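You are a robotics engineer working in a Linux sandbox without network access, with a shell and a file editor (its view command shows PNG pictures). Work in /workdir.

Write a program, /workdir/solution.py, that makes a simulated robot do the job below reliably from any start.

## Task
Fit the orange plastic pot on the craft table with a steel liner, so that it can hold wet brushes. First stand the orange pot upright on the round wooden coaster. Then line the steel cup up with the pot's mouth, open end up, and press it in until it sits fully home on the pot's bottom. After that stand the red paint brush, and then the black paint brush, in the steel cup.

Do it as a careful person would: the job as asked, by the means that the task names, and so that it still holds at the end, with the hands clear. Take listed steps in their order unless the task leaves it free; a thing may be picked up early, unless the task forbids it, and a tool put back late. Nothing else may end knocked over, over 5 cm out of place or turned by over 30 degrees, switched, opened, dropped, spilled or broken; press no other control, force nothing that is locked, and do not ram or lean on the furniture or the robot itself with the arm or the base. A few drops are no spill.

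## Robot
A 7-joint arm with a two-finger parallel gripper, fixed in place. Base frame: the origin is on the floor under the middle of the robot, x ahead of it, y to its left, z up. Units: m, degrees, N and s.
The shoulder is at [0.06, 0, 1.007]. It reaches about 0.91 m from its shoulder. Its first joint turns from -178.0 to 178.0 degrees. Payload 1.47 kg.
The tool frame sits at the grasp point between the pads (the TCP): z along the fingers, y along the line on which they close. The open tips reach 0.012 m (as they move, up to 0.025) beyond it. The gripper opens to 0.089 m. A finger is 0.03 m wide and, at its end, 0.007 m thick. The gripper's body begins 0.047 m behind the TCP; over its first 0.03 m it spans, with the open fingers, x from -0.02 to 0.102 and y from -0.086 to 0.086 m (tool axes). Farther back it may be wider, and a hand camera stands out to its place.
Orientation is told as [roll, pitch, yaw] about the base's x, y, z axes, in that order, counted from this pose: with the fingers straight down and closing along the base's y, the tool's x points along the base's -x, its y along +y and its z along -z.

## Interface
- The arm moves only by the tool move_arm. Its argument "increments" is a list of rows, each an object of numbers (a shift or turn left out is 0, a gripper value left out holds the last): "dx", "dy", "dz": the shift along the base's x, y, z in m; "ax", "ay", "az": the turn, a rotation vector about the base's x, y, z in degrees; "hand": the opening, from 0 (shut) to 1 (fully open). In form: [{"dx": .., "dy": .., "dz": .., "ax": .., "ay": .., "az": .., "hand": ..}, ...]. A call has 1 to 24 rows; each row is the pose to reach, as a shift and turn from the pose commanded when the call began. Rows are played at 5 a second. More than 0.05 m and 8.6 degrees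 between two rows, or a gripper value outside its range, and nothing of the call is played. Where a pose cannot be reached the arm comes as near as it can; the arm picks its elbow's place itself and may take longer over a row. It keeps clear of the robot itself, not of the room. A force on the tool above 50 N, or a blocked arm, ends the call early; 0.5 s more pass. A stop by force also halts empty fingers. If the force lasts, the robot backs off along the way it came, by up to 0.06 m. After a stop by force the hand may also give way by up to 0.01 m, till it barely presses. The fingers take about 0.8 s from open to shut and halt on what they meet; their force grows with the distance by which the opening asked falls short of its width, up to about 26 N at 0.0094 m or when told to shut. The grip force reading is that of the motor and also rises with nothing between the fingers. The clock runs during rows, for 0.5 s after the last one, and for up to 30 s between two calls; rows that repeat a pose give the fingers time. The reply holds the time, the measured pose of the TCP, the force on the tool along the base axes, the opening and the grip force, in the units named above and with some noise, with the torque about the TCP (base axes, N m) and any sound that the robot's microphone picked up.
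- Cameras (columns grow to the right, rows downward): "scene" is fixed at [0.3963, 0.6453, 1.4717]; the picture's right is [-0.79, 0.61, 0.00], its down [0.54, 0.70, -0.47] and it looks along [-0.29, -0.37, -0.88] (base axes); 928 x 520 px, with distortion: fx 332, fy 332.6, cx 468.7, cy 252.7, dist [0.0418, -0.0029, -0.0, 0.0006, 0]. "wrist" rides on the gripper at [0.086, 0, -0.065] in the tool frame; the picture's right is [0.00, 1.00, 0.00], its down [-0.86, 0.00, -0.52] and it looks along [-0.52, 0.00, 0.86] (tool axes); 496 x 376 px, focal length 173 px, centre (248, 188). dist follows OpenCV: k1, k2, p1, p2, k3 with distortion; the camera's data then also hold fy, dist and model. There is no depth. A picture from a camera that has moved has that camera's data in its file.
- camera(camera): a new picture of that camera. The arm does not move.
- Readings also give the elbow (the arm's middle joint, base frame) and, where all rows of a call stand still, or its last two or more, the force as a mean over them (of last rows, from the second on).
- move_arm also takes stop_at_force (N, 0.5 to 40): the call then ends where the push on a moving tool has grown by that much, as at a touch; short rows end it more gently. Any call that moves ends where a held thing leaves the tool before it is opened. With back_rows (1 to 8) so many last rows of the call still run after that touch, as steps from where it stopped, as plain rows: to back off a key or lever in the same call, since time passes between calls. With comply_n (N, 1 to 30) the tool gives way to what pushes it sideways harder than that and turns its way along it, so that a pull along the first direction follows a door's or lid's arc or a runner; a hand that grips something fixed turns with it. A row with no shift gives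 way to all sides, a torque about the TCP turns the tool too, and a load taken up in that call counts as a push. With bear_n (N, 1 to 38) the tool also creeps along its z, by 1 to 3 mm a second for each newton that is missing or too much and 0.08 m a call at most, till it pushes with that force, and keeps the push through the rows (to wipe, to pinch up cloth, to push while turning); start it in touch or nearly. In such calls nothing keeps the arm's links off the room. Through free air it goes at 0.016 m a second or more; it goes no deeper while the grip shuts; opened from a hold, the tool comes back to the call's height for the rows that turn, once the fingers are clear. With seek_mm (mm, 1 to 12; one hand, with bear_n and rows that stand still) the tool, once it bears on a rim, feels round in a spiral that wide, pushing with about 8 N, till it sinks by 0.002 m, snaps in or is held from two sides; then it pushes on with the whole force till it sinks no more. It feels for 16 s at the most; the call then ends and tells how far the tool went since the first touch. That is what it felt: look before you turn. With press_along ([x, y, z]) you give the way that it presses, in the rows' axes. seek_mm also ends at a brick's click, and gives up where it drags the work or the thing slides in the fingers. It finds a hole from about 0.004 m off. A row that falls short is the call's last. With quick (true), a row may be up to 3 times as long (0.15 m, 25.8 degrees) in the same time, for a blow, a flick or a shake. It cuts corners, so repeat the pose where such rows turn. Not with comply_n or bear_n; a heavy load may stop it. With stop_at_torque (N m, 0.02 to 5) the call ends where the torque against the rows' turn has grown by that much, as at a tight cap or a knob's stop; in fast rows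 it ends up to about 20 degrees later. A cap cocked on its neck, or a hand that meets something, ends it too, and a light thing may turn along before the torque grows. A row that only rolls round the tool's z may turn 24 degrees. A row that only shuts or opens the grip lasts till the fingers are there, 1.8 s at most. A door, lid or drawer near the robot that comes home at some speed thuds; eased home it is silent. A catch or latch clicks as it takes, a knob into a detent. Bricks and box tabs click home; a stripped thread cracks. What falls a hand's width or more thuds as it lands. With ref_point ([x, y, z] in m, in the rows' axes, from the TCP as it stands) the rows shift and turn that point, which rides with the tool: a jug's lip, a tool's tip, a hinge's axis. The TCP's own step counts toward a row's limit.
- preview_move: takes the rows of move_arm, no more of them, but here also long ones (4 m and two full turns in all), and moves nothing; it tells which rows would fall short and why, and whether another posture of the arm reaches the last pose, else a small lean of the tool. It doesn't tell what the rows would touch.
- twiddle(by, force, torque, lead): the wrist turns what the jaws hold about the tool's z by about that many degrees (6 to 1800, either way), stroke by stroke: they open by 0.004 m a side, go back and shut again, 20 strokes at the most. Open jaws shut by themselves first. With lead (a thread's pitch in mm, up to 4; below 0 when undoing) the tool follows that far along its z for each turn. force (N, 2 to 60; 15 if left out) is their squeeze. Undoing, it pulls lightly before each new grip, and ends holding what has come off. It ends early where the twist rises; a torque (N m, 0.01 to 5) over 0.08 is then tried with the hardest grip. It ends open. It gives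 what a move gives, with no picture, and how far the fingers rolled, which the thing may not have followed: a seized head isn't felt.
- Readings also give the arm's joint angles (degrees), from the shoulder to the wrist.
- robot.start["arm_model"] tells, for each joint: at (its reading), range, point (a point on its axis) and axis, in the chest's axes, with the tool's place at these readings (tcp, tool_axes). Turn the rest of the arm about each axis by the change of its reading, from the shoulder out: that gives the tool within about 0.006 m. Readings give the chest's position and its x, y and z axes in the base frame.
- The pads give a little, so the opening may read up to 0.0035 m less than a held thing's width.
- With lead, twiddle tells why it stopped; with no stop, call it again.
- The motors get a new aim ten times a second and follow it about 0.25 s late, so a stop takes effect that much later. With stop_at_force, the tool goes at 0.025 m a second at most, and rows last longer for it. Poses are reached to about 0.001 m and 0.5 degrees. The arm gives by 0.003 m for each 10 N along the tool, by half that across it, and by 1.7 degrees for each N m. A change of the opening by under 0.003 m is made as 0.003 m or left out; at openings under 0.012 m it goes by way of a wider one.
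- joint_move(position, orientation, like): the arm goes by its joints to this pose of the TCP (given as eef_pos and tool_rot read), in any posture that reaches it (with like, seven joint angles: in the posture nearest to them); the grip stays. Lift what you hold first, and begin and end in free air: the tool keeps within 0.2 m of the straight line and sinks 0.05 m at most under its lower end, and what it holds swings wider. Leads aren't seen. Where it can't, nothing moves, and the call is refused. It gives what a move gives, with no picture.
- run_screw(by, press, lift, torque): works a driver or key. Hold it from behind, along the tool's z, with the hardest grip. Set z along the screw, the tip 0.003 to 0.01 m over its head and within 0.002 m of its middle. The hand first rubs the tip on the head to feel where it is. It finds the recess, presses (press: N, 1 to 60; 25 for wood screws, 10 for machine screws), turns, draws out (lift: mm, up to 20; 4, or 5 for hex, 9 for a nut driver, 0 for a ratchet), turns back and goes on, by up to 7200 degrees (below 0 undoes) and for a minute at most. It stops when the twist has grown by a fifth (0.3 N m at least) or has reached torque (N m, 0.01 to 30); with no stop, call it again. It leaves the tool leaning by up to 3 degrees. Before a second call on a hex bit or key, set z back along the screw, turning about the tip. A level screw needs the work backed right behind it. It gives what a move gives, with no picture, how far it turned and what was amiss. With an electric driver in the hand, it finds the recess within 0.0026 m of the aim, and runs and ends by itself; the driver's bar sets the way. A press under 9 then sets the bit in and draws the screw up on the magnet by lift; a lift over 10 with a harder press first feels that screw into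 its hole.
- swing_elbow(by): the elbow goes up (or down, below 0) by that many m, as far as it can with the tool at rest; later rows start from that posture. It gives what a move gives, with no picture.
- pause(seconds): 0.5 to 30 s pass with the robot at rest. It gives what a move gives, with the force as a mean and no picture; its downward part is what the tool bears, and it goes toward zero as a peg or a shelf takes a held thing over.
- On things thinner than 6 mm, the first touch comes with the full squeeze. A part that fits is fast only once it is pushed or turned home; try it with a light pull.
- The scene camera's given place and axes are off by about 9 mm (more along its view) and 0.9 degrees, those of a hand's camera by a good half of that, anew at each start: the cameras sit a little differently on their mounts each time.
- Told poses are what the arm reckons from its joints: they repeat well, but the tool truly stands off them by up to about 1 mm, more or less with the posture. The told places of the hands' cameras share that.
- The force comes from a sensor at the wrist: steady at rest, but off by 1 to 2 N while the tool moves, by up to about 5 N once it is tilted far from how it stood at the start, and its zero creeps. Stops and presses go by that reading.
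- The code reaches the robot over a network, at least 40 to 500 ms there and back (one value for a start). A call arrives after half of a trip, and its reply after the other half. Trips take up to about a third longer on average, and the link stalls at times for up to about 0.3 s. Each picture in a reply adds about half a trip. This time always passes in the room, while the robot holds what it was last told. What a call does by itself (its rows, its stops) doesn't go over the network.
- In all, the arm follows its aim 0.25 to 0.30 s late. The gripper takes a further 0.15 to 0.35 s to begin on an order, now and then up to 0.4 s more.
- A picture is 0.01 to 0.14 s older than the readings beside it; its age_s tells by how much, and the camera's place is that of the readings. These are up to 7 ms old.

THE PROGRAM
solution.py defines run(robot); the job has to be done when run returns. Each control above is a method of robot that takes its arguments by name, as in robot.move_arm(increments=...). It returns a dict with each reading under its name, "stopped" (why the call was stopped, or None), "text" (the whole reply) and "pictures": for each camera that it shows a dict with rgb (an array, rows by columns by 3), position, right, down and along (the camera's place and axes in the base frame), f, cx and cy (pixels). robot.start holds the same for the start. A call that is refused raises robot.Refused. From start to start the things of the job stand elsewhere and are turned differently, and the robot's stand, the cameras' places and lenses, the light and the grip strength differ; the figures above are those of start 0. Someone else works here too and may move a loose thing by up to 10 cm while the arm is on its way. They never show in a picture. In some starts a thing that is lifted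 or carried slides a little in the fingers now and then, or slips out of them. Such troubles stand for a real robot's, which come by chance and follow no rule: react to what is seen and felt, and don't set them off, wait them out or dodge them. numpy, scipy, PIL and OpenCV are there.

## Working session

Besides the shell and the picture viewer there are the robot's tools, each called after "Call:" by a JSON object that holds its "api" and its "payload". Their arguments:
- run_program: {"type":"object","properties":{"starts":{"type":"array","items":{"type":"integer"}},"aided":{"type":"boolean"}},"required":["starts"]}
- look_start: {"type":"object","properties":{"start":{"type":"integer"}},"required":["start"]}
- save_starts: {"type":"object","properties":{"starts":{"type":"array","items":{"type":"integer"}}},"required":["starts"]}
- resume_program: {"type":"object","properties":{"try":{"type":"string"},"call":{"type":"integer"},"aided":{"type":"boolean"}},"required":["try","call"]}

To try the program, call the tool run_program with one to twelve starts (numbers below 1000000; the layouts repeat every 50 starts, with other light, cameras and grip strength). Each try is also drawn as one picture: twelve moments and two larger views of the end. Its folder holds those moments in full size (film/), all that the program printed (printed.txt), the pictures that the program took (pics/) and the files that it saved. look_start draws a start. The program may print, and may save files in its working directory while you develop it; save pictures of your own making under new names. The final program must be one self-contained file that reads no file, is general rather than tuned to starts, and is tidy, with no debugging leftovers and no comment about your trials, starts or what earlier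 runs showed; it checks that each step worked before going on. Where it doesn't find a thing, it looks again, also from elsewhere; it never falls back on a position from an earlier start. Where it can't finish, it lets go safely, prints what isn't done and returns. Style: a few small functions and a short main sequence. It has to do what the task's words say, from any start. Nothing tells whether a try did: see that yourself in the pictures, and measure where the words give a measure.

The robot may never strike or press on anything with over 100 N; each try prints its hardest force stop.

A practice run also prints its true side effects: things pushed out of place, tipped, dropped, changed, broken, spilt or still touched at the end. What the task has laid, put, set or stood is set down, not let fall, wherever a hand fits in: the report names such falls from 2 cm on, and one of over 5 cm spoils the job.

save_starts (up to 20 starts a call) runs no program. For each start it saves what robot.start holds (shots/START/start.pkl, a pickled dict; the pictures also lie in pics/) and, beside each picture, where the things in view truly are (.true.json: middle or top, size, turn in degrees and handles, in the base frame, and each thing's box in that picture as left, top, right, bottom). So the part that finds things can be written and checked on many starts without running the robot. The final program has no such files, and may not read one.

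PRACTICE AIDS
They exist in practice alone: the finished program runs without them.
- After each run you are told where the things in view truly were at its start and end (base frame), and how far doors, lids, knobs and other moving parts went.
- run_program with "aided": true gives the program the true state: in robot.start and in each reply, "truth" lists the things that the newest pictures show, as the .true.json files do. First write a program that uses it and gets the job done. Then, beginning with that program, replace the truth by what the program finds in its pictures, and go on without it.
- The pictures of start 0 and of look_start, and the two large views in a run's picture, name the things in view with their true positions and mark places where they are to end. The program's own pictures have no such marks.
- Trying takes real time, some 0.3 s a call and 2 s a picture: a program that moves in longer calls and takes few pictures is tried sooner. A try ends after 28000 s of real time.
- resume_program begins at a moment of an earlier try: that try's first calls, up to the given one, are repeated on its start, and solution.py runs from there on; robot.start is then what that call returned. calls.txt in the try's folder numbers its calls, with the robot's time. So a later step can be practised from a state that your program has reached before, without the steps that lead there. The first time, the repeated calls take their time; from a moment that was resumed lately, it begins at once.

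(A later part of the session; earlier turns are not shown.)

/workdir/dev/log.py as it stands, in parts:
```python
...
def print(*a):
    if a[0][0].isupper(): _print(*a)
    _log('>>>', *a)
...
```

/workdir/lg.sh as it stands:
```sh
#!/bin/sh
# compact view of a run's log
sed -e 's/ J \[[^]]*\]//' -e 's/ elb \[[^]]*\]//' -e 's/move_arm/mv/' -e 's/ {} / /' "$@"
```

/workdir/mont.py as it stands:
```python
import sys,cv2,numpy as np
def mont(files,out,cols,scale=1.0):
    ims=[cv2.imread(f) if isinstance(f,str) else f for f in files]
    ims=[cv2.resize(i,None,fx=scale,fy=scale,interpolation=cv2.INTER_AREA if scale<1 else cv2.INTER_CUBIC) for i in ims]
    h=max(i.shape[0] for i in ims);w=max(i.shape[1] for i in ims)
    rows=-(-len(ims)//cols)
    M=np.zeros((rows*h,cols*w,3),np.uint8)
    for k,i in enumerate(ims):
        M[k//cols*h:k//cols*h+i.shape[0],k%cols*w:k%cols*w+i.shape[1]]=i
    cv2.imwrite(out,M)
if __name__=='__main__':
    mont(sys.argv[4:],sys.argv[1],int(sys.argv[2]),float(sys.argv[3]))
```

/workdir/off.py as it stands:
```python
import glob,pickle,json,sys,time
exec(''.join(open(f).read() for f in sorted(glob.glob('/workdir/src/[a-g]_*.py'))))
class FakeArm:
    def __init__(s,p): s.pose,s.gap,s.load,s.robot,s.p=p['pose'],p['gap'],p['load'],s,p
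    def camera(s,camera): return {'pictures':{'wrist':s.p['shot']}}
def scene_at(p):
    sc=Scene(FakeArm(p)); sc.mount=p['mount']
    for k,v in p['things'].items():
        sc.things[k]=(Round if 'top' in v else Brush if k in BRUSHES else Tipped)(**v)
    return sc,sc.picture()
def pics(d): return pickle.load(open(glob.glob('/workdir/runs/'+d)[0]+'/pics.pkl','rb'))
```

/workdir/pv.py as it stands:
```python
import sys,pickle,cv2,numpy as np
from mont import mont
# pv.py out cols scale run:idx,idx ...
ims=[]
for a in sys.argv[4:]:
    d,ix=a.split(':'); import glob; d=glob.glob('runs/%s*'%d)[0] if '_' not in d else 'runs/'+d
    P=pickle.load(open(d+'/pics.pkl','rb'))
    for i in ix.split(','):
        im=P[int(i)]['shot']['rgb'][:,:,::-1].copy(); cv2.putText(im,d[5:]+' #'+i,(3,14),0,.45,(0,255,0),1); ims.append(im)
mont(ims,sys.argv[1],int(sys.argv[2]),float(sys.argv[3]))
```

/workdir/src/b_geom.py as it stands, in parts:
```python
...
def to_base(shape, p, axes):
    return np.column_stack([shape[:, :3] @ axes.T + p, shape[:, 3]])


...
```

View /tmp/a.png

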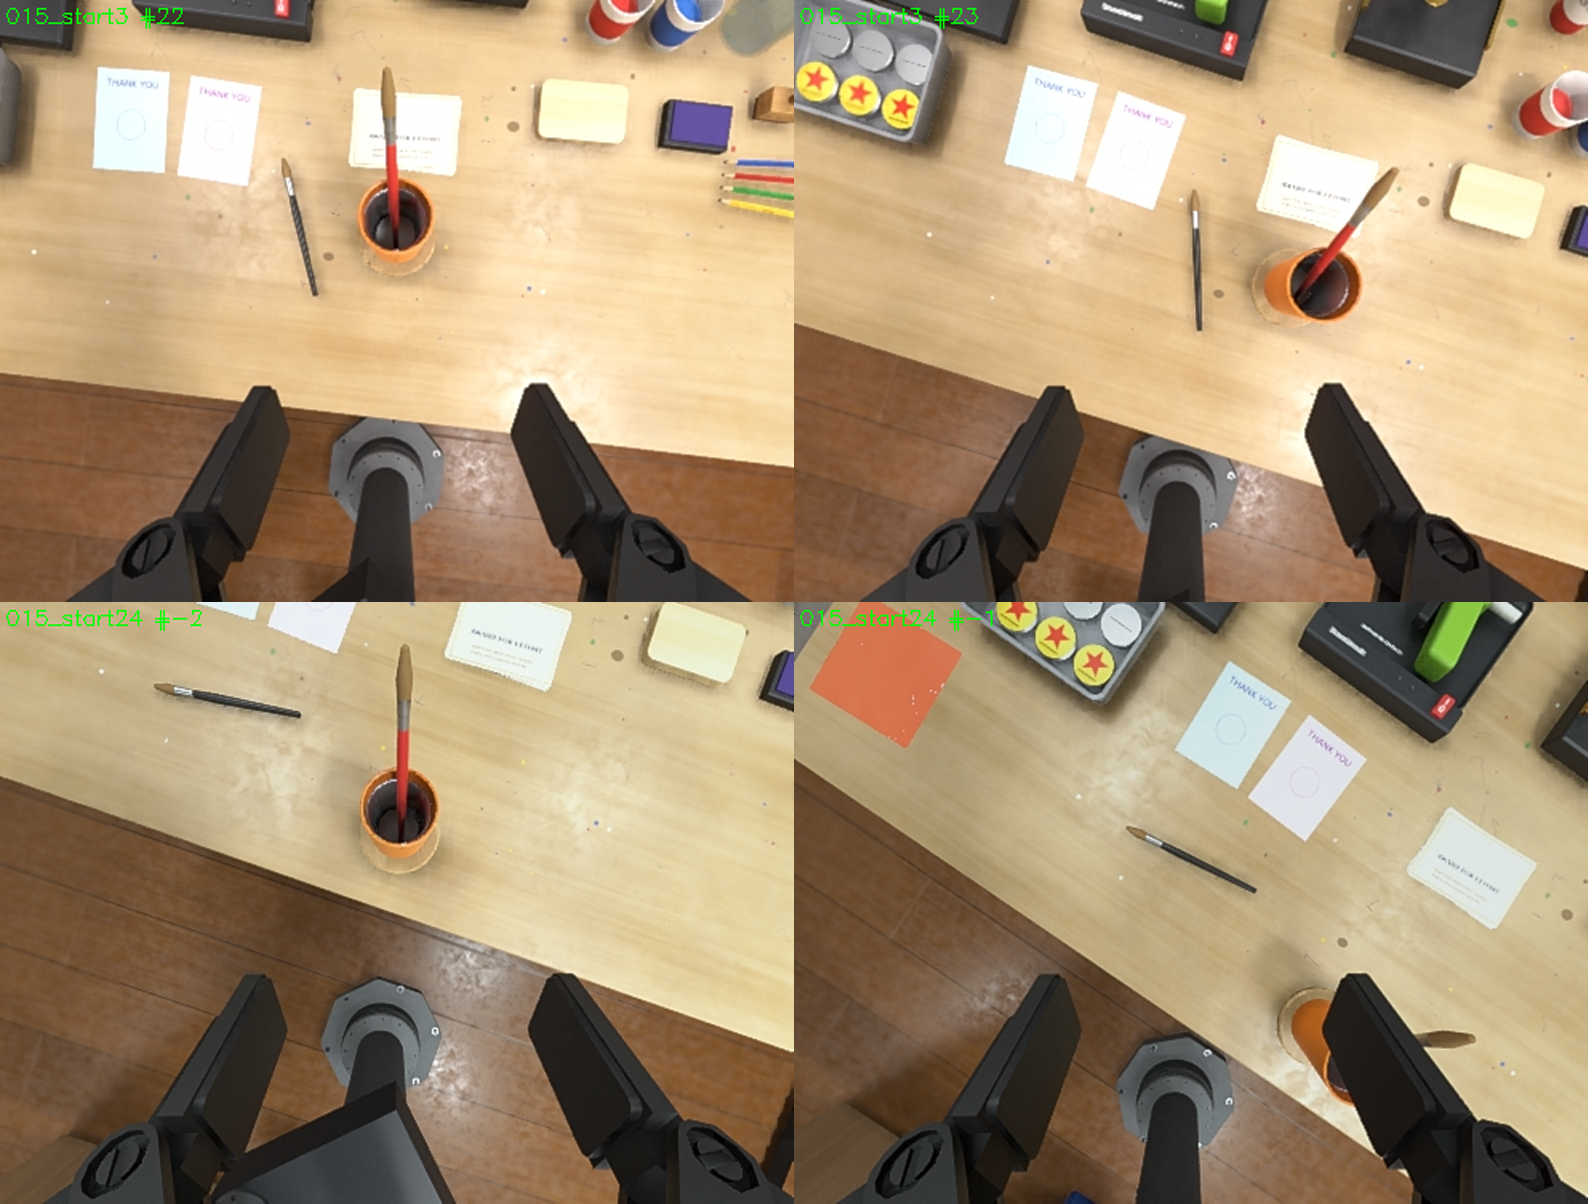

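```bash
cd /workdir; python3 pv.py /tmp/a.png 2 1.8 014_start3:12,13 015_start6:11,12; grep -n -B6 -A1 "left the tool" runs/015_start6/log.txt runs/014_start3/log.txt runs/015_start8/log.txt -h | sed -e 's/ J \[[^]]*\]//' -e 's/ elb \[[^]]*\]//' | cut -c1-170
```

```text
69-38 PICTURE 12
70-     spot cup 1.00 [0.6535 0.3355 0.815 ] r35.1  err 0.8
71-39 move_arm 3 {} t 62.6 [0.6537, 0.3355, 0.8461] gap 0.0888 F [0.5, 0.3, 0.3]  
72-40 move_arm 6 {'stop_at_force': 3} t 64.5 [0.6535, 0.3356, 0.8212] gap 0.0888 F [0.3, -0.1, 0.4]  
73-41 move_arm 1 {} t 66.5 [0.6536, 0.3356, 0.8216] gap 0.0688 F [0.3, -0.2, 0.5]  
74-42 move_arm 4 {} t 68.0 [0.6542, 0.3354, 0.8414] gap 0.0688 F [-0.1, 0.0, -0.5]  
75:43 move_arm 24 {} t 71.3 [0.4916, 0.4713, 0.85] gap 0.0436 F [0.0, -0.4, 0.2] stopped in row 13: the held thing left the tool; the commanded pose is now the measured o
76->>> Trying to press the cup into the pot: it slipped out of the fingers.
--
64-38 PICTURE 11
65-     spot cup 1.00 [0.7316 0.402  0.815 ] r34.9  err 1.4
66-39 move_arm 3 {} t 70.7 [0.7191, 0.3944, 0.8426] gap 0.0889 F [-0.4, 0.5, 0.1]  
67-40 move_arm 6 {'stop_at_force': 3} t 72.5 [0.7265, 0.3992, 0.8207] gap 0.0889 F [-0.3, 0.3, 0.2]  
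68-41 move_arm 1 {} t 74.2 [0.7266, 0.3992, 0.8209] gap 0.0697 F [-0.3, 0.3, 0.3]  
69-42 move_arm 5 {} t 75.9 [0.7265, 0.3991, 0.8555] gap 0.0697 F [-0.3, 0.7, -0.6]  
70:43 move_arm 23 {} t 80.0 [0.5667, 0.5019, 0.9471] gap 0.0 F [-0.2, 0.8, -0.3] stopped in row 16: the held thing left the tool; the commanded pose is now the measured o
71->>> Trying to press the cup into the pot: it slipped out of the fingers.
--
72-46 PICTURE 14
73-     spot cup 0.82 [0.4937 0.3324 0.815 ] r34.9  err 0.7
74-47 move_arm 3 {} t 85.1 [0.482, 0.3234, 0.8432] gap 0.0883 F [0.8, -0.4, -0.3]  
75-48 move_arm 6 {'stop_at_force': 3} t 87.3 [0.4891, 0.3289, 0.8203] gap 0.0883 F [0.7, -0.4, -0.3]  
76-49 move_arm 1 {} t 89.4 [0.4891, 0.3288, 0.8207] gap 0.0688 F [0.7, -0.5, -0.2]  
77-50 move_arm 4 {} t 91.2 [0.4886, 0.3288, 0.84] gap 0.0688 F [0.8, -0.4, -0.9]  
78:51 move_arm 19 {} t 93.4 [0.4938, 0.381, 0.8504] gap 0.0 F [0.6, -0.3, 0.1] stopped in row 5: the held thing left the tool; the commanded pose is now the measured one 
79->>> Trying to press the cup into the pot: it slipped out of the fingers.
--
135-94 move_arm 1 {} t 179.1 [0.6312, 0.3958, 0.7691] gap 0.0124 F [1.1, -0.2, -0.3]  
136-95 move_arm 5 {} t 181.1 [0.6309, 0.3958, 0.7994] gap 0.0124 F [1.3, -0.3, -0.6]  
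137-96 PICTURE 23
138-     near hand paint brush [ 0.0306 -0.0004  0.0448] tilt 0
139-97 preview every row is in reach
140->>> red (0.135, 30, 0, 0) [-12. -27. -24.] [  28.  -40. -139.]
141:98 move_arm 24 {} t 184.0 [0.6183, 0.4356, 0.8096] gap 0.0 F [1.0, -0.6, -0.1] stopped in row 5: the held thing left the tool; the commanded pose is now the measured 
142->>> Trying to stand the red brush in the cup: it slipped out of the fingers.
--
158-110 PICTURE 26
159-     spot red 0.91 [0.6719 0.4333 0.7453] r0.0  err 1.1
160-111 move_arm 3 {} t 207.8 [0.6225, 0.4288, 0.7866] gap 0.0281 F [1.0, -0.3, -0.5]  
161-112 move_arm 1 {} t 209.0 [0.6225, 0.4287, 0.7867] gap 0.0281 F [0.9, -0.3, -0.4]  
162-113 move_arm 13 {'stop_at_force': 3} t 212.4 [0.6288, 0.4282, 0.7684] gap 0.0281 F [0.8, -0.6, 0.0] stopped in row 12: the force on the tool changed by as much as was
163-114 move_arm 1 {} t 214.1 [0.6287, 0.4284, 0.7686] gap 0.0124 F [0.7, -0.4, -0.2]  
164:115 move_arm 5 {} t 215.9 [0.6287, 0.4282, 0.7987] gap 0.0 F [1.1, -0.3, -0.6] stopped in row 5: the held thing left the tool; the commanded pose is now the measured 
165->>> Trying to stand the red brush in the cup: it slipped out of the fingers.
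--
186-131 move_arm 1 {} t 250.4 [0.6272, 0.4283, 0.7687] gap 0.0124 F [0.8, -0.7, -0.2]  
187-132 move_arm 5 {} t 252.4 [0.6267, 0.4279, 0.7981] gap 0.0124 F [1.1, -0.4, -0.6]  
188-133 PICTURE 30
189-     near hand paint brush [-0.0311  0.0008  0.036 ] tilt 120
190-134 preview every row is in reach
191->>> red (0.135, 20, 0, 180) [-10. -17. 149.] [  0. -58.  -0.]
192:135 move_arm 24 {} t 255.4 [0.6136, 0.4669, 0.7942] gap 0.0 F [0.7, -0.6, -0.6] stopped in row 6: the held thing left the tool; the commanded pose is now the measured
193->>> Trying to stand the red brush in the cup: it slipped out of the fingers.
--
214-151 move_arm 1 {} t 287.8 [0.6192, 0.4396, 0.7688] gap 0.0124 F [0.9, -0.6, 0.3]  
215-152 move_arm 5 {} t 289.8 [0.6196, 0.4395, 0.7986] gap 0.0124 F [1.2, -0.2, -0.4]  
216-153 PICTURE 34
217-     near hand paint brush [-0.0329  0.0005  0.037 ] tilt 0
218-154 preview every row is in reach
219->>> red (0.135, 20, 0, 180) [-14. -15. 137.] [  0. -58.  -0.]
220:155 move_arm 24 {} t 294.2 [0.591, 0.5166, 0.868] gap 0.0 F [1.5, -0.4, -0.7] stopped in row 12: the held thing left the tool; the commanded pose is now the measured 
221->>> Trying to stand the red brush in the cup: it slipped out of the fingers.
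```

View /tmp/a.png

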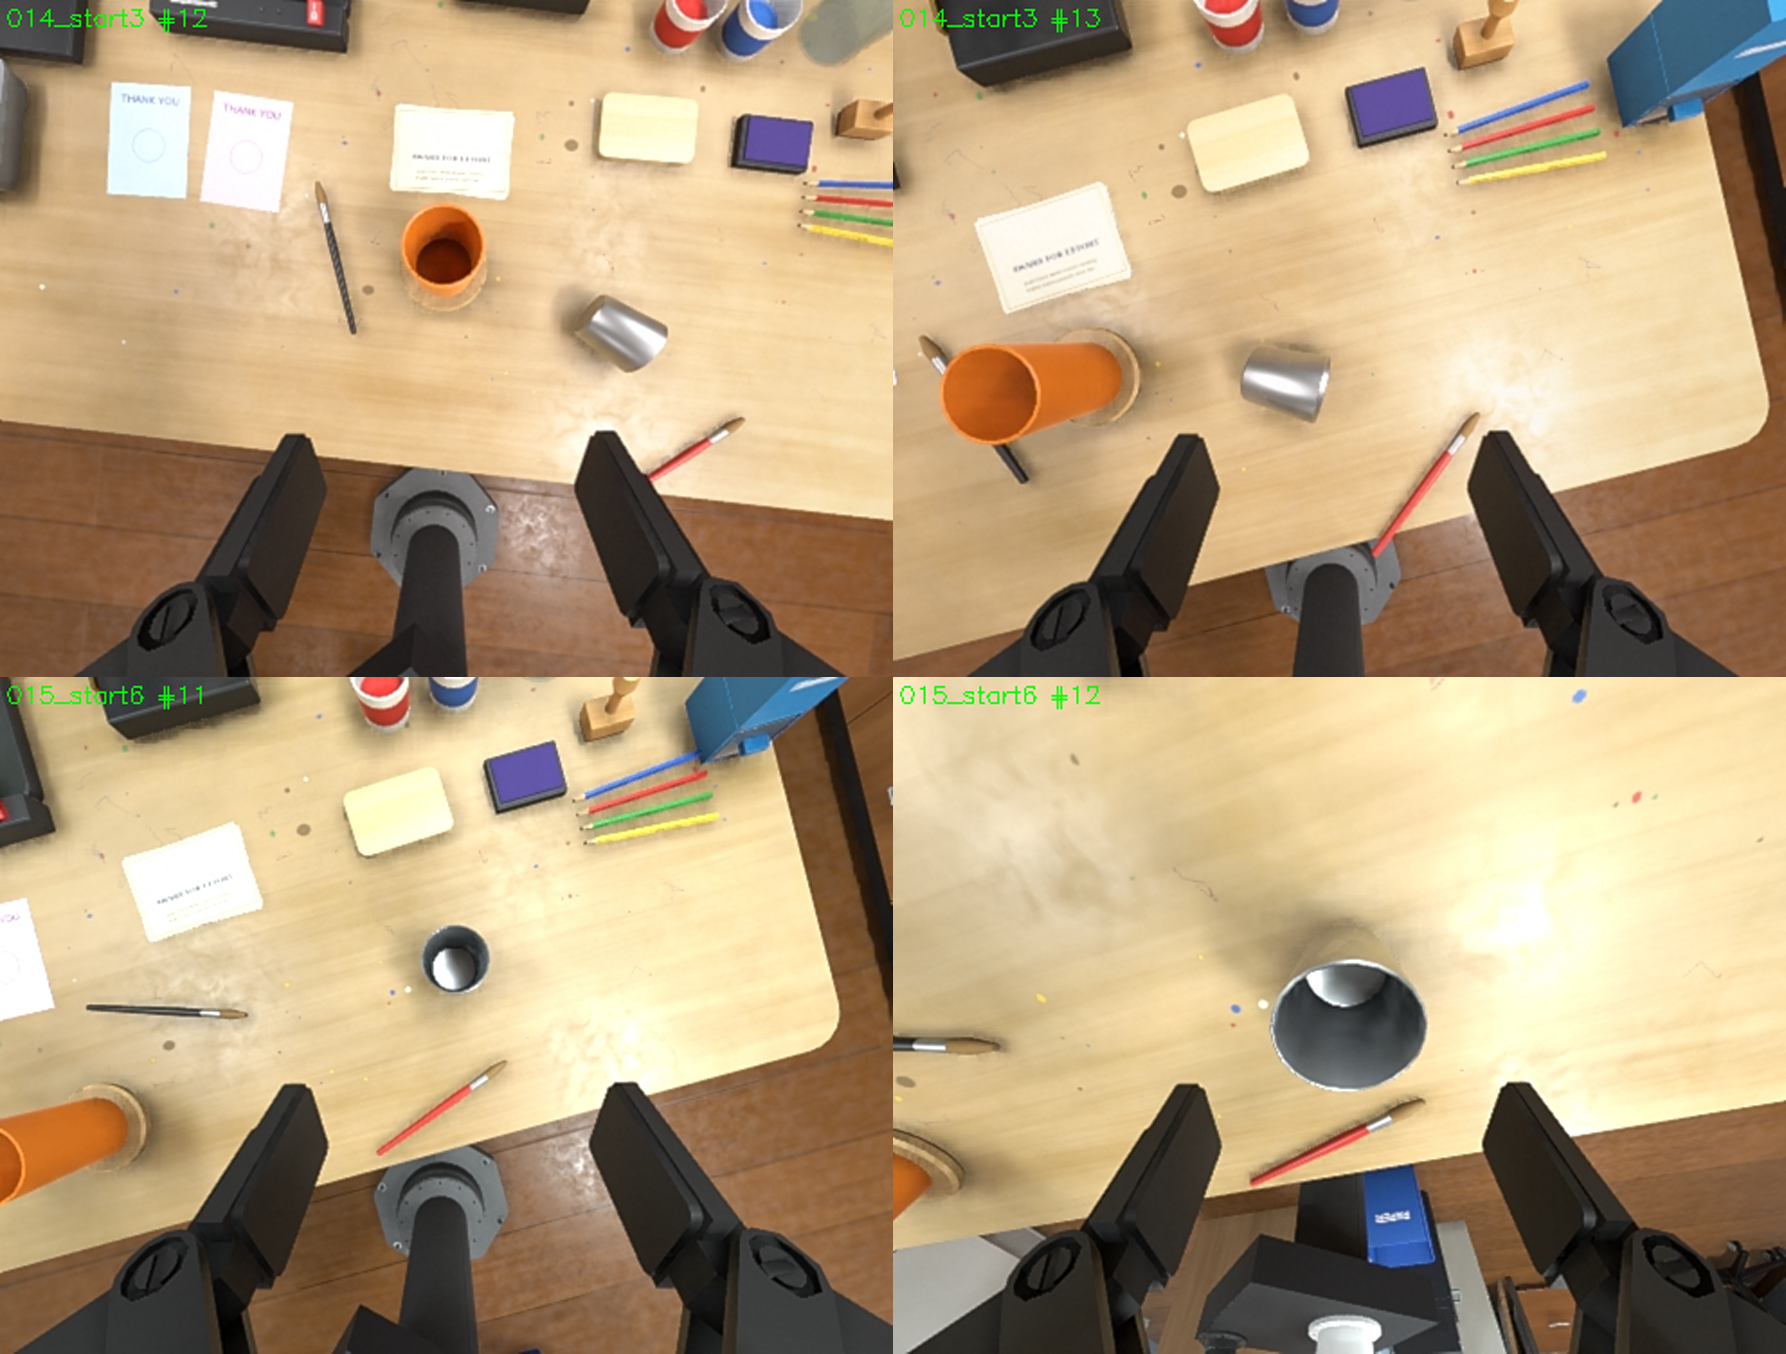

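```bash
cd /workdir; ./lg.sh runs/015_start5/log.txt | cut -c1-200 | grep -B16 -A12 "did not go"; echo ======; ./lg.sh runs/015_start9/log.txt | cut -c1-200 | grep -B26 -A30 "does not sit"
```

```text
107 PICTURE 24
     spot black 0.96 [0.2346 0.6297 0.7453] r0.0  err 1.5
108 mv 3 t 202.1 [0.2525, 0.6598, 0.7823] gap 0.0281 F [-0.1, 0.0, 0.0]  
109 mv 1 t 203.2 [0.2524, 0.66, 0.7827] gap 0.0281 F [0.0, 0.0, 0.4]  
110 mv 12 {'stop_at_force': 3} t 206.4 [0.2522, 0.6598, 0.7649] gap 0.0281 F [-0.7, -0.4, 0.5] stopped in row 12: the force on the tool changed by as much as was asked; the commanded pose now lies on 
111 mv 1 t 207.9 [0.2523, 0.6598, 0.7651] gap 0.0125 F [-0.4, 0.2, -0.5]  
112 mv 5 t 209.8 [0.2524, 0.66, 0.7948] gap 0.0125 F [0.1, -0.5, -0.2]  
113 PICTURE 25
     near hand paint brush [-0.0338 -0.0005  0.0238] tilt 10
114 preview every row is in reach
>>> black (0.135, 0, 0, 180) [  0.  -0. -14.] [ 59. -55.  55.]
115 mv 23 t 216.1 [0.3393, 0.5362, 1.0024] gap 0.0125 F [0.5, -2.8, -0.7]  
116 PICTURE 26
     near hand paint brush [-0.0343 -0.0004  0.0241] tilt 91
117 mv 24 {'stop_at_force': 2} t 219.6 [0.3387, 0.5367, 0.9682] gap 0.0125 F [0.7, -2.8, -0.2] stopped in row 11: the force on the tool changed by as much as was asked; the commanded pose now lies on 
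>>> stand True 75.0
>>> Trying to stand the black brush in the cup: the black brush did not go into the cup.
118 mv 7 t 221.9 [0.3387, 0.5359, 1.0681] gap 0.0125 F [1.0, -2.7, -1.1]  
119 mv 24 t 227.6 [0.253, 0.66, 0.7952] gap 0.0125 F [-0.3, -0.4, -0.6]  
120 mv 13 {'stop_at_force': 3} t 229.4 [0.2524, 0.6592, 0.7864] gap 0.0125 F [-0.3, -0.5, 0.3] stopped in row 5: the force on the tool changed by as much as was asked; the commanded pose now lies on t
121 mv 1 t 231.1 [0.2524, 0.6593, 0.7865] gap 0.0319 F [-0.3, -0.2, -0.1]  
122 mv 4 t 232.9 [0.2532, 0.6593, 0.8367] gap 0.0319 F [-0.2, -0.5, -0.1]  
123 mv 5 t 234.8 [0.2532, 0.6596, 0.9164] gap 0.0319 F [-0.4, 0.1, 0.0]  
124 mv 1 t 236.9 [0.2531, 0.6595, 0.9169] gap 0.0889 F [-0.3, 0.0, -0.2]  
125 mv 5 t 238.9 [0.2425, 0.6253, 1.0403] gap 0.0889 F [-0.3, 0.1, -0.6]  
126 joint_move 0 t 241.9 [0.2994, 0.4207, 1.0402] gap 0.0889 F [0.8, -0.1, -0.3]  
127 PICTURE 27
     spot pot 0.83 [0.3641 0.536  0.847 ] r40.8  err 1.0
     spot coaster 0.69 [0.3633 0.5359 0.752 ] r53.9  err 2.1
======
49 mv 6 {'stop_at_force': 3} t 72.8 [0.7802, 0.319, 0.8195] gap 0.0888 F [0.0, 0.7, -0.1]  
50 mv 1 t 74.8 [0.7802, 0.3192, 0.8197] gap 0.0691 F [0.3, 0.5, 0.1]  
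51 mv 4 t 76.3 [0.7811, 0.3197, 0.8393] gap 0.0691 F [0.3, 0.2, -0.5]  
52 mv 24 t 81.9 [0.481, 0.5503, 0.9513] gap 0.0691 F [-0.1, -0.2, -0.3]  
53 mv 5 t 83.6 [0.433, 0.5688, 0.9465] gap 0.0691 F [-0.4, 0.3, -0.5]  
54 PICTURE 16
     near hand steel cup [-0.0101  0.0002  0.0422] tilt 0
     spot pot 0.78 [0.4764 0.6347 0.847 ] r39.5  err 0.9
55 mv 5 t 85.6 [0.4719, 0.6277, 0.9462] gap 0.0691 F [0.0, 0.6, -0.6]  
56 mv 23 {'stop_at_force': 3} t 90.6 [0.4722, 0.6288, 0.8709] gap 0.0691 F [0.2, 0.0, 0.2] stopped in row 22: the force on the tool changed by as much as was asked; the commanded pose now lies on the 
57 mv 1 t 92.1 [0.4722, 0.6288, 0.871] gap 0.0888 F [-0.1, 0.1, -0.3]  
58 mv 4 t 93.6 [0.4601, 0.6105, 0.9168] gap 0.0888 F [0.0, -0.1, 0.2]  
59 mv 1 t 94.5 [0.46, 0.6106, 0.9163] gap 0.0888 F [-0.1, -0.1, 0.1]  
60 mv 5 t 96.2 [0.4681, 0.621, 0.9061] gap 0.0888 F [0.2, -0.3, -0.1]  
61 PICTURE 17
     spot pot 0.95 [0.4762 0.6352 0.847 ] r40.5  err 1.2
62 mv 1 t 98.5 [0.4681, 0.621, 0.9064] gap 0.0376 F [0.2, -0.4, -0.1]  
63 mv 3 t 99.8 [0.4744, 0.6324, 0.8767] gap 0.0376 F [0.4, 0.2, -0.2]  
64 mv 16 {'stop_at_force': 15} t 103.8 [0.4756, 0.6344, 0.8475] gap 0.0376 F [-0.6, -0.8, 12.7]  
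>>> press 12 15 False -0.1 [-0.6, -0.8, 12.7]
65 mv 2 t 104.9 [0.4755, 0.6343, 0.8476] gap 0.0376 F [0.2, 0.7, 9.8]  
66 mv 2 t 106.0 [0.4754, 0.6342, 0.8477] gap 0.0376 F [0.6, 0.8, 6.6]  
67 mv 2 t 107.1 [0.4751, 0.6329, 0.8481] gap 0.0376 F [1.1, 0.6, 3.8]  
68 mv 1 t 108.4 [0.4766, 0.6321, 0.8484] gap 0.0199 F [1.2, -0.7, 3.9]  
69 mv 4 t 110.1 [0.4705, 0.6303, 0.8942] gap 0.0196 F [0.3, -0.2, 0.0]  
70 mv 2 t 111.4 [0.4725, 0.6296, 0.8983] gap 0.0196 F [0.0, 0.2, 0.3]  
>>> Trying to press the cup into the pot: the cup does not sit on the pot's bottom.
71 mv 5 t 113.2 [0.4685, 0.6227, 0.9764] gap 0.0196 F [-0.3, 0.2, -0.2]  
72 mv 1 t 115.3 [0.4685, 0.6226, 0.9765] gap 0.0888 F [0.0, 0.0, -0.4]  
73 mv 3 t 116.6 [0.4494, 0.5938, 1.0425] gap 0.0888 F [0.2, 0.1, 0.8]  
74 mv 2 t 117.8 [0.4489, 0.5927, 1.039] gap 0.0888 F [0.0, 0.3, -0.1]  
75 mv 2 t 118.8 [0.449, 0.5926, 1.0411] gap 0.0888 F [0.1, 0.1, -0.5]  
76 joint_move 0 t 121.0 [0.4038, 0.5244, 1.0414] gap 0.0888 F [-0.1, 0.2, 0.6]  
77 PICTURE 18
     spot pot 0.63 [0.4715 0.6405 0.847 ] r40.1  err 1.6
     spot coaster 0.80 [0.4753 0.6318 0.752 ] r53.3  err 3.6
     spot cup 1.00 [0.4715 0.6405 0.831 ] r0.0  err 1.6
78 mv 1 t 122.3 [0.4038, 0.5248, 1.0409] gap 0.0888 F [0.1, 0.4, 0.5]  
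79 mv 10 t 125.0 [0.4625, 0.6276, 0.9056] gap 0.0888 F [0.2, -0.1, -0.1]  
80 PICTURE 19
     spot pot 0.95 [0.4726 0.6406 0.847 ] r40.4  err 0.6
81 mv 1 t 127.0 [0.4628, 0.6268, 0.9059] gap 0.0376 F [0.0, -0.1, -0.1]  
82 mv 3 t 128.3 [0.4693, 0.6353, 0.8779] gap 0.0376 F [0.0, -0.1, -0.2]  
83 mv 17 {'stop_at_force': 15} t 132.5 [0.4715, 0.6394, 0.8477] gap 0.0376 F [-0.4, -0.3, 1.0] stopped in row 17: the force on the tool changed by as much as was asked; the commanded pose now lies on 
>>> press 12 15 True 0.1 [-0.4, -0.3, 1.0]
84 mv 2 t 133.6 [0.4716, 0.6397, 0.8509] gap 0.0376 F [0.4, 0.0, -0.1]  
85 mv 1 t 134.9 [0.4716, 0.6398, 0.8512] gap 0.0196 F [0.2, -0.3, 0.0]  
86 mv 4 t 136.4 [0.468, 0.6326, 0.8975] gap 0.0196 F [0.2, -0.3, -0.5]  
87 mv 1 t 138.2 [0.468, 0.6327, 0.8976] gap 0.0888 F [0.2, 0.2, -0.1]  
88 mv 6 t 140.2 [0.4432, 0.5952, 1.0404] gap 0.0888 F [-0.6, -0.2, -0.1]  
89 joint_move 0 t 142.3 [0.4011, 0.5296, 1.0408] gap 0.0888 F [0.6, 0.3, 0.3]  
90 PICTURE 20
     spot pot 0.74 [0.4734 0.6425 0.847 ] r40.6  err 0.8
     spot coaster 0.87 [0.4768 0.6318 0.752 ] r52.9  err 3.2
     spot cup 1.00 [0.4734 0.6425 0.831 ] r0.0  err 2.2
91 joint_move 0 t 143.9 [0.5536, 0.375, 1.041] gap 0.0888 F [0.1, 0.0, 0.1]  
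92 PICTURE 21
```

```bash
cd /workdir; python3 pv.py /tmp/a.png 2 1.8 015_start5:22,25,26,27; cat > t8.py <<'E'
from off import *
P=pics('015_start5')
for i in (22,26,27):
    p=P[i]; print(i,p['pose'][0],p['things'].get('red'),p['things']['pot'])
    for t in p['truth']:
        if t['name'] in('paint brush','pencil cup'): print({k:v for k,v in t.items() if k not in('box',)})
p=P[26]; L=to_base(p['load'],*p['pose']); print(L[[0,-1]])
E
python3 t8.py
```

```text
22 [0.2993 0.4213 1.0404] {'kind': 'red', 'end': array([0.36617379, 0.53952135, 0.758     ]), 'axis': array([0.15536307, 0.25209842, 0.95514852])} {'kind': 'pot', 'top': array([0.3643529 , 0.53629747, 0.847     ])}
{'name': 'pencil cup', 'centre': [0.364, 0.537, 0.8], 'size': [0.08, 0.078, 0.095], 'yaw': 8.0, 'tilt': 0, 'foot_top_z': [0.752, 0.847]}
{'name': 'paint brush', 'centre': [0.38, 0.563, 0.859], 'size': [0.2, 0.013, 0.011], 'yaw': 60.0, 'tilt': 79, 'foot_top_z': [0.76, 0.958]}
{'name': 'paint brush', 'centre': [0.234, 0.631, 0.745], 'size': [0.2, 0.013, 0.011], 'yaw': 60.0, 'tilt': 0, 'foot_top_z': [0.74, 0.751]}
26 [0.3393 0.5362 1.0024] {'kind': 'red', 'end': array([0.36462388, 0.5370759 , 0.758     ]), 'axis': array([0.16973268, 0.27203164, 0.94720093])} {'kind': 'pot', 'top': array([0.36437998, 0.53588078, 0.847     ])}
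{'name': 'pencil cup', 'centre': [0.364, 0.537, 0.8], 'size': [0.08, 0.078, 0.095], 'yaw': 8.0, 'tilt': 0, 'foot_top_z': [0.752, 0.847]}
{'name': 'paint brush', 'centre': [0.38, 0.563, 0.859], 'size': [0.2, 0.013, 0.011], 'yaw': 60.0, 'tilt': 79, 'foot_top_z': [0.76, 0.958]}
{'name': 'paint brush', 'centre': [0.337, 0.555, 0.965], 'size': [0.2, 0.013, 0.011], 'yaw': -153.0, 'tilt': 91, 'foot_top_z': [0.865, 1.065]}
27 [0.2994 0.4207 1.0402] {'kind': 'red', 'end': array([0.36462388, 0.5370759 , 0.758     ]), 'axis': array([0.16973268, 0.27203164, 0.94720093])} {'kind': 'pot', 'top': array([0.36437998, 0.53588078, 0.847     ])}
{'name': 'pencil cup', 'centre': [0.364, 0.537, 0.8], 'size': [0.08, 0.078, 0.095], 'yaw': 8.0, 'tilt': 0, 'foot_top_z': [0.752, 0.847]}
{'name': 'paint brush', 'centre': [0.38, 0.563, 0.859], 'size': [0.2, 0.013, 0.011], 'yaw': 61.0, 'tilt': 79, 'foot_top_z': [0.76, 0.958]}
{'name': 'paint brush', 'centre': [0.236, 0.632, 0.745], 'size': [0.2, 0.013, 0.011], 'yaw': 60.0, 'tilt': 0, 'foot_top_z': [0.74, 0.751]}
[[0.35585215 0.54126238 0.87107535 0.0053    ]
 [0.32082835 0.56108899 1.06289881 0.0053    ]]
```

View /tmp/a.png

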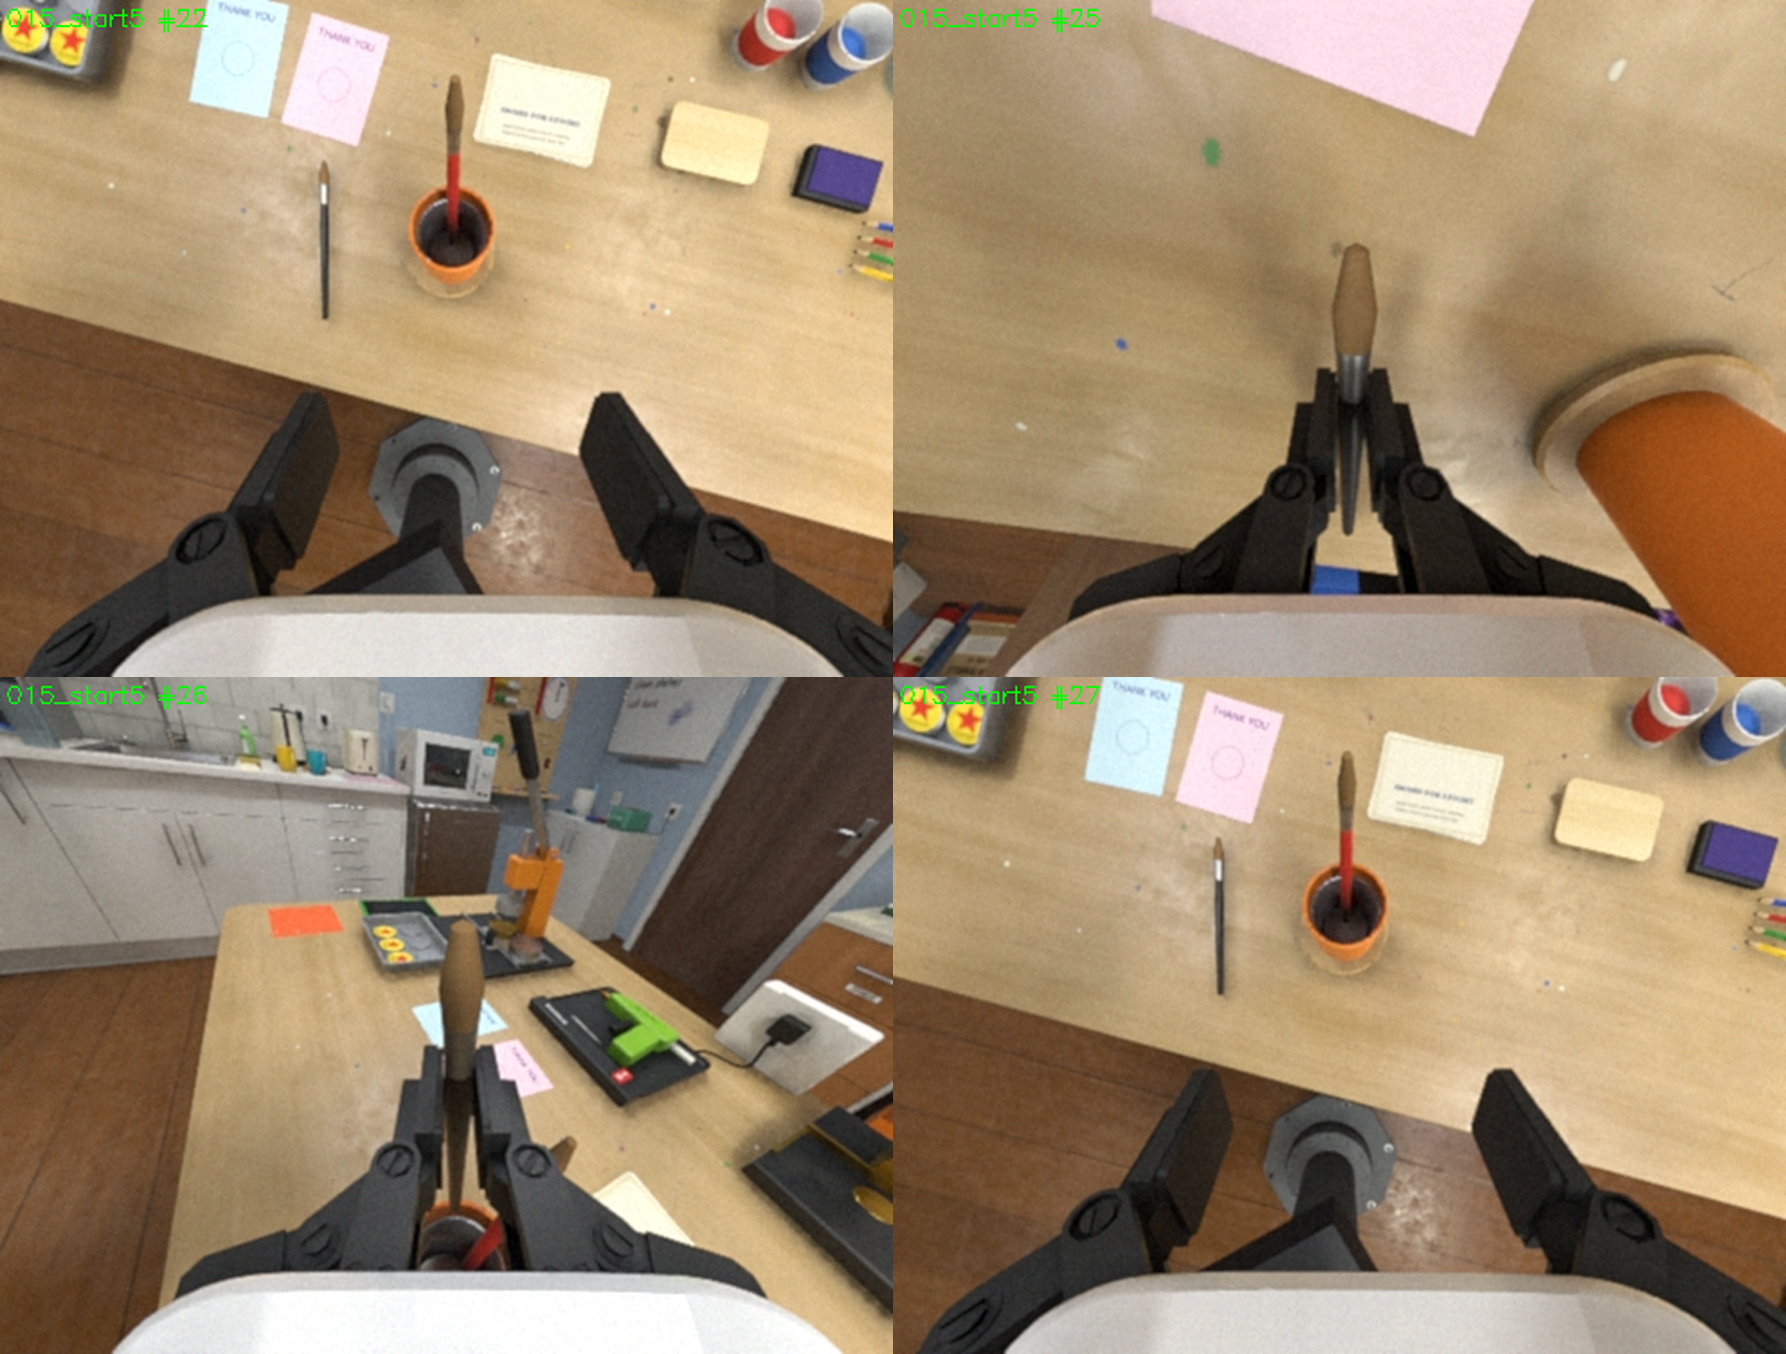

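```bash
cd /workdir; grep -h ">>> stand\|>>> press" runs/01[45]*/log.txt | cut -c1-60; grep -h "near hand" runs/01[45]*/log.txt | head -80; python3 - <<'E'
import sys; sys.path.insert(0,'/workdir')
from off import *
for d,ix in (('014_start3',(12,13,14)),('015_start6',range(13,20))):
    P=pics(d)
    for i in ix:
        print(d,i,[{k:v for k,v in t.items() if k not in('box','name')} for t in P[i]['truth'] if t['name']=='steel cup'])
E
```

```text
>>> press 0 15 True -0.1 [-0.1, 0.0, 1.0]
>>> stand True -1.1
>>> press 0 15 True -0.4 [0.2, 0.1, 2.0]
>>> stand False -3.4
>>> stand True 3.8
>>> press 0 15 True -0.3 [0.2, -0.2, 0.9]
>>> stand False -3.9
>>> press 0 15 True -0.5 [-0.5, -0.7, 1.6]
>>> stand True -3.1
>>> press 0 15 True -0.1 [-0.2, -0.1, 0.8]
>>> stand True 1.5
>>> stand True 1.4
>>> press 0 15 True -0.5 [0.0, -0.2, 1.2]
>>> stand True 2.7
>>> press 12 15 True -0.1 [-0.2, -0.1, 1.3]
>>> stand True 2.2
>>> press 0 15 True -0.5 [-0.6, -0.2, 1.6]
>>> stand True 3.0
>>> stand True 75.0
>>> stand True 2.4
>>> press 0 15 True -0.6 [-0.4, -0.1, 3.0]
>>> stand True 2.3
>>> stand True 1.4
>>> press 15 15 True 0.4 [0.2, -1.1, 0.6]
>>> stand True 2.5
>>> press 12 15 False -0.1 [-0.6, -0.8, 12.7]
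>>> press 12 15 True 0.1 [-0.4, -0.3, 1.0]
>>> stand True 2.3
>>> stand True 3.1
     near hand pencil cup [-0.0118 -0.0003  0.0311] tilt 0
     near hand steel cup [-0.0023 -0.0004  0.044 ] tilt 1
     near hand paint brush [-0.0299  0.0001  0.0279] tilt 32
     near hand paint brush [-0.0303  0.0001  0.0286] tilt 80
     near hand pencil cup [-0.0079  0.0006  0.0344] tilt 1
     near hand steel cup [0.0005 0.0006 0.044 ] tilt 0
     near hand paint brush [-0.0286  0.0007  0.0279] tilt 31
     near hand paint brush [-0.0283  0.0007  0.027 ] tilt 80
     near hand paint brush [0.0306 0.0007 0.045 ] tilt 0
     near hand paint brush [ 0.0305 -0.0001  0.0454] tilt 85
     near hand pencil cup [-0.0073  0.0003  0.033 ] tilt 0
     near hand pencil cup [-0.0053 -0.0003  0.0344] tilt 0
     near hand steel cup [0.0004 0.0007 0.0442] tilt 0
     near hand paint brush [-0.0258  0.0007  0.034 ] tilt 0
     near hand paint brush [-0.0256  0.0001  0.034 ] tilt 78
     near hand pencil cup [-0.0014 -0.0001  0.0348] tilt 0
     near hand steel cup [-0.0004 -0.0005  0.0443] tilt 0
     near hand paint brush [-0.0259  0.0009  0.0342] tilt 0
     near hand paint brush [-0.0249 -0.0002  0.0365] tilt 80
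     near hand pencil cup [-0.011  -0.0003  0.0297] tilt 0
     near hand steel cup [ 0.0009 -0.0004  0.0444] tilt 0
     near hand paint brush [-0.0306  0.      0.0368] tilt 0
     near hand paint brush [-0.0308 -0.      0.0362] tilt 78
     near hand paint brush [-0.0318 -0.0005  0.0362] tilt 1
     near hand paint brush [-0.0311  0.0001  0.0361] tilt 84
     near hand pencil cup [-0.0006 -0.0005  0.0361] tilt 0
     near hand steel cup [-0.0089  0.0004  0.0423] tilt 0
     near hand paint brush [-0.035   0.0003  0.0195] tilt 0
     near hand paint brush [-0.0352 -0.0001  0.0191] tilt 78
     near hand pencil cup [-0.007   0.0005  0.0341] tilt 1
     near hand steel cup [-0.0088 -0.0005  0.0429] tilt 1
     near hand paint brush [-0.0338  0.0001  0.0295] tilt 27
     near hand paint brush [-0.0336  0.0003  0.0292] tilt 79
     near hand pencil cup [-0.0015 -0.001   0.0353] tilt 0
     near hand steel cup [-0.0006 -0.0003  0.044 ] tilt 0
     near hand paint brush [-0.0329 -0.0002  0.0369] tilt 0
     near hand paint brush [-0.0325 -0.0009  0.0369] tilt 79
     near hand paint brush [-0.0331  0.0002  0.0313] tilt 26
     near hand paint brush [-0.0338 -0.0005  0.0238] tilt 10
     near hand paint brush [-0.0343 -0.0004  0.0241] tilt 91
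     near hand paint brush [-0.0343  0.0002  0.0193] tilt 0
     near hand paint brush [-0.0347  0.0001  0.0196] tilt 80
     near hand pencil cup [ 0.0018 -0.0001  0.0348] tilt 0
     near hand pencil cup [-0.0055 -0.0001  0.0341] tilt 0
     near hand steel cup [-0.001   0.0005  0.0445] tilt 1
     near hand paint brush [ 0.029  -0.0001  0.0451] tilt 0
     near hand paint brush [0.029  0.0006 0.0449] tilt 0
     near hand paint brush [0.0291 0.0001 0.0448] tilt 78
     near hand paint brush [-0.0343 -0.0003  0.0198] tilt 0
     near hand paint brush [-0.0338 -0.0002  0.0197] tilt 82
     near hand pencil cup [-0.0058  0.0001  0.0344] tilt 1
     near hand steel cup [-0.0061  0.0008  0.0402] tilt 2
     near hand paint brush [ 0.0306 -0.0004  0.0448] tilt 0
     near hand paint brush [-0.0311  0.0008  0.036 ] tilt 120
     near hand paint brush [-0.0329  0.0005  0.037 ] tilt 0
     near hand paint brush [0.0331 0.0001 0.0298] tilt 20
     near hand paint brush [0.0335 0.0003 0.03  ] tilt 90
     near hand pencil cup [-0.0081  0.0008  0.0337] tilt 0
     near hand steel cup [-0.0101  0.0002  0.0422] tilt 0
     near hand paint brush [-0.0332  0.0006  0.0157] tilt 34
     near hand paint brush [-0.0342  0.0004  0.0157] tilt 73
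     near hand paint brush [ 0.03   -0.0002  0.0447] tilt 0
     near hand paint brush [ 0.0297 -0.0006  0.0446] tilt 84
014_start3 12 [{'centre': [0.633, 0.407, 0.772], 'size': [0.07, 0.068, 0.075], 'yaw': -161.0, 'tilt': 85, 'foot_top_z': [0.728, 0.815]}]
014_start3 13 [{'centre': [0.633, 0.407, 0.772], 'size': [0.07, 0.068, 0.075], 'yaw': -161.0, 'tilt': 85, 'foot_top_z': [0.728, 0.815]}]
014_start3 14 [{'centre': [0.633, 0.407, 0.772], 'size': [0.07, 0.068, 0.075], 'yaw': -161.0, 'tilt': 85, 'foot_top_z': [0.728, 0.815]}]
015_start6 13 [{'centre': [0.451, 0.45, 0.772], 'size': [0.07, 0.068, 0.075], 'yaw': 85.0, 'tilt': 85, 'foot_top_z': [0.731, 0.813]}]
015_start6 14 [{'centre': [0.451, 0.45, 0.772], 'size': [0.07, 0.068, 0.075], 'yaw': 85.0, 'tilt': 85, 'foot_top_z': [0.731, 0.813]}]
015_start6 15 [{'centre': [0.451, 0.45, 0.772], 'size': [0.07, 0.068, 0.075], 'yaw': 85.0, 'tilt': 85, 'foot_top_z': [0.731, 0.813]}]
015_start6 16 [{'centre': [0.451, 0.45, 0.772], 'size': [0.07, 0.068, 0.075], 'yaw': 85.0, 'tilt': 85, 'foot_top_z': [0.731, 0.813]}]
015_start6 17 [{'centre': [0.451, 0.45, 0.772], 'size': [0.07, 0.068, 0.075], 'yaw': 85.0, 'tilt': 85, 'foot_top_z': [0.731, 0.813]}]
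015_start6 18 [{'centre': [0.451, 0.45, 0.772], 'size': [0.07, 0.068, 0.075], 'yaw': 85.0, 'tilt': 85, 'foot_top_z': [0.731, 0.813]}]
015_start6 19 [{'centre': [0.451, 0.45, 0.772], 'size': [0.07, 0.068, 0.075], 'yaw': 85.0, 'tilt': 85, 'foot_top_z': [0.731, 0.813]}]
```

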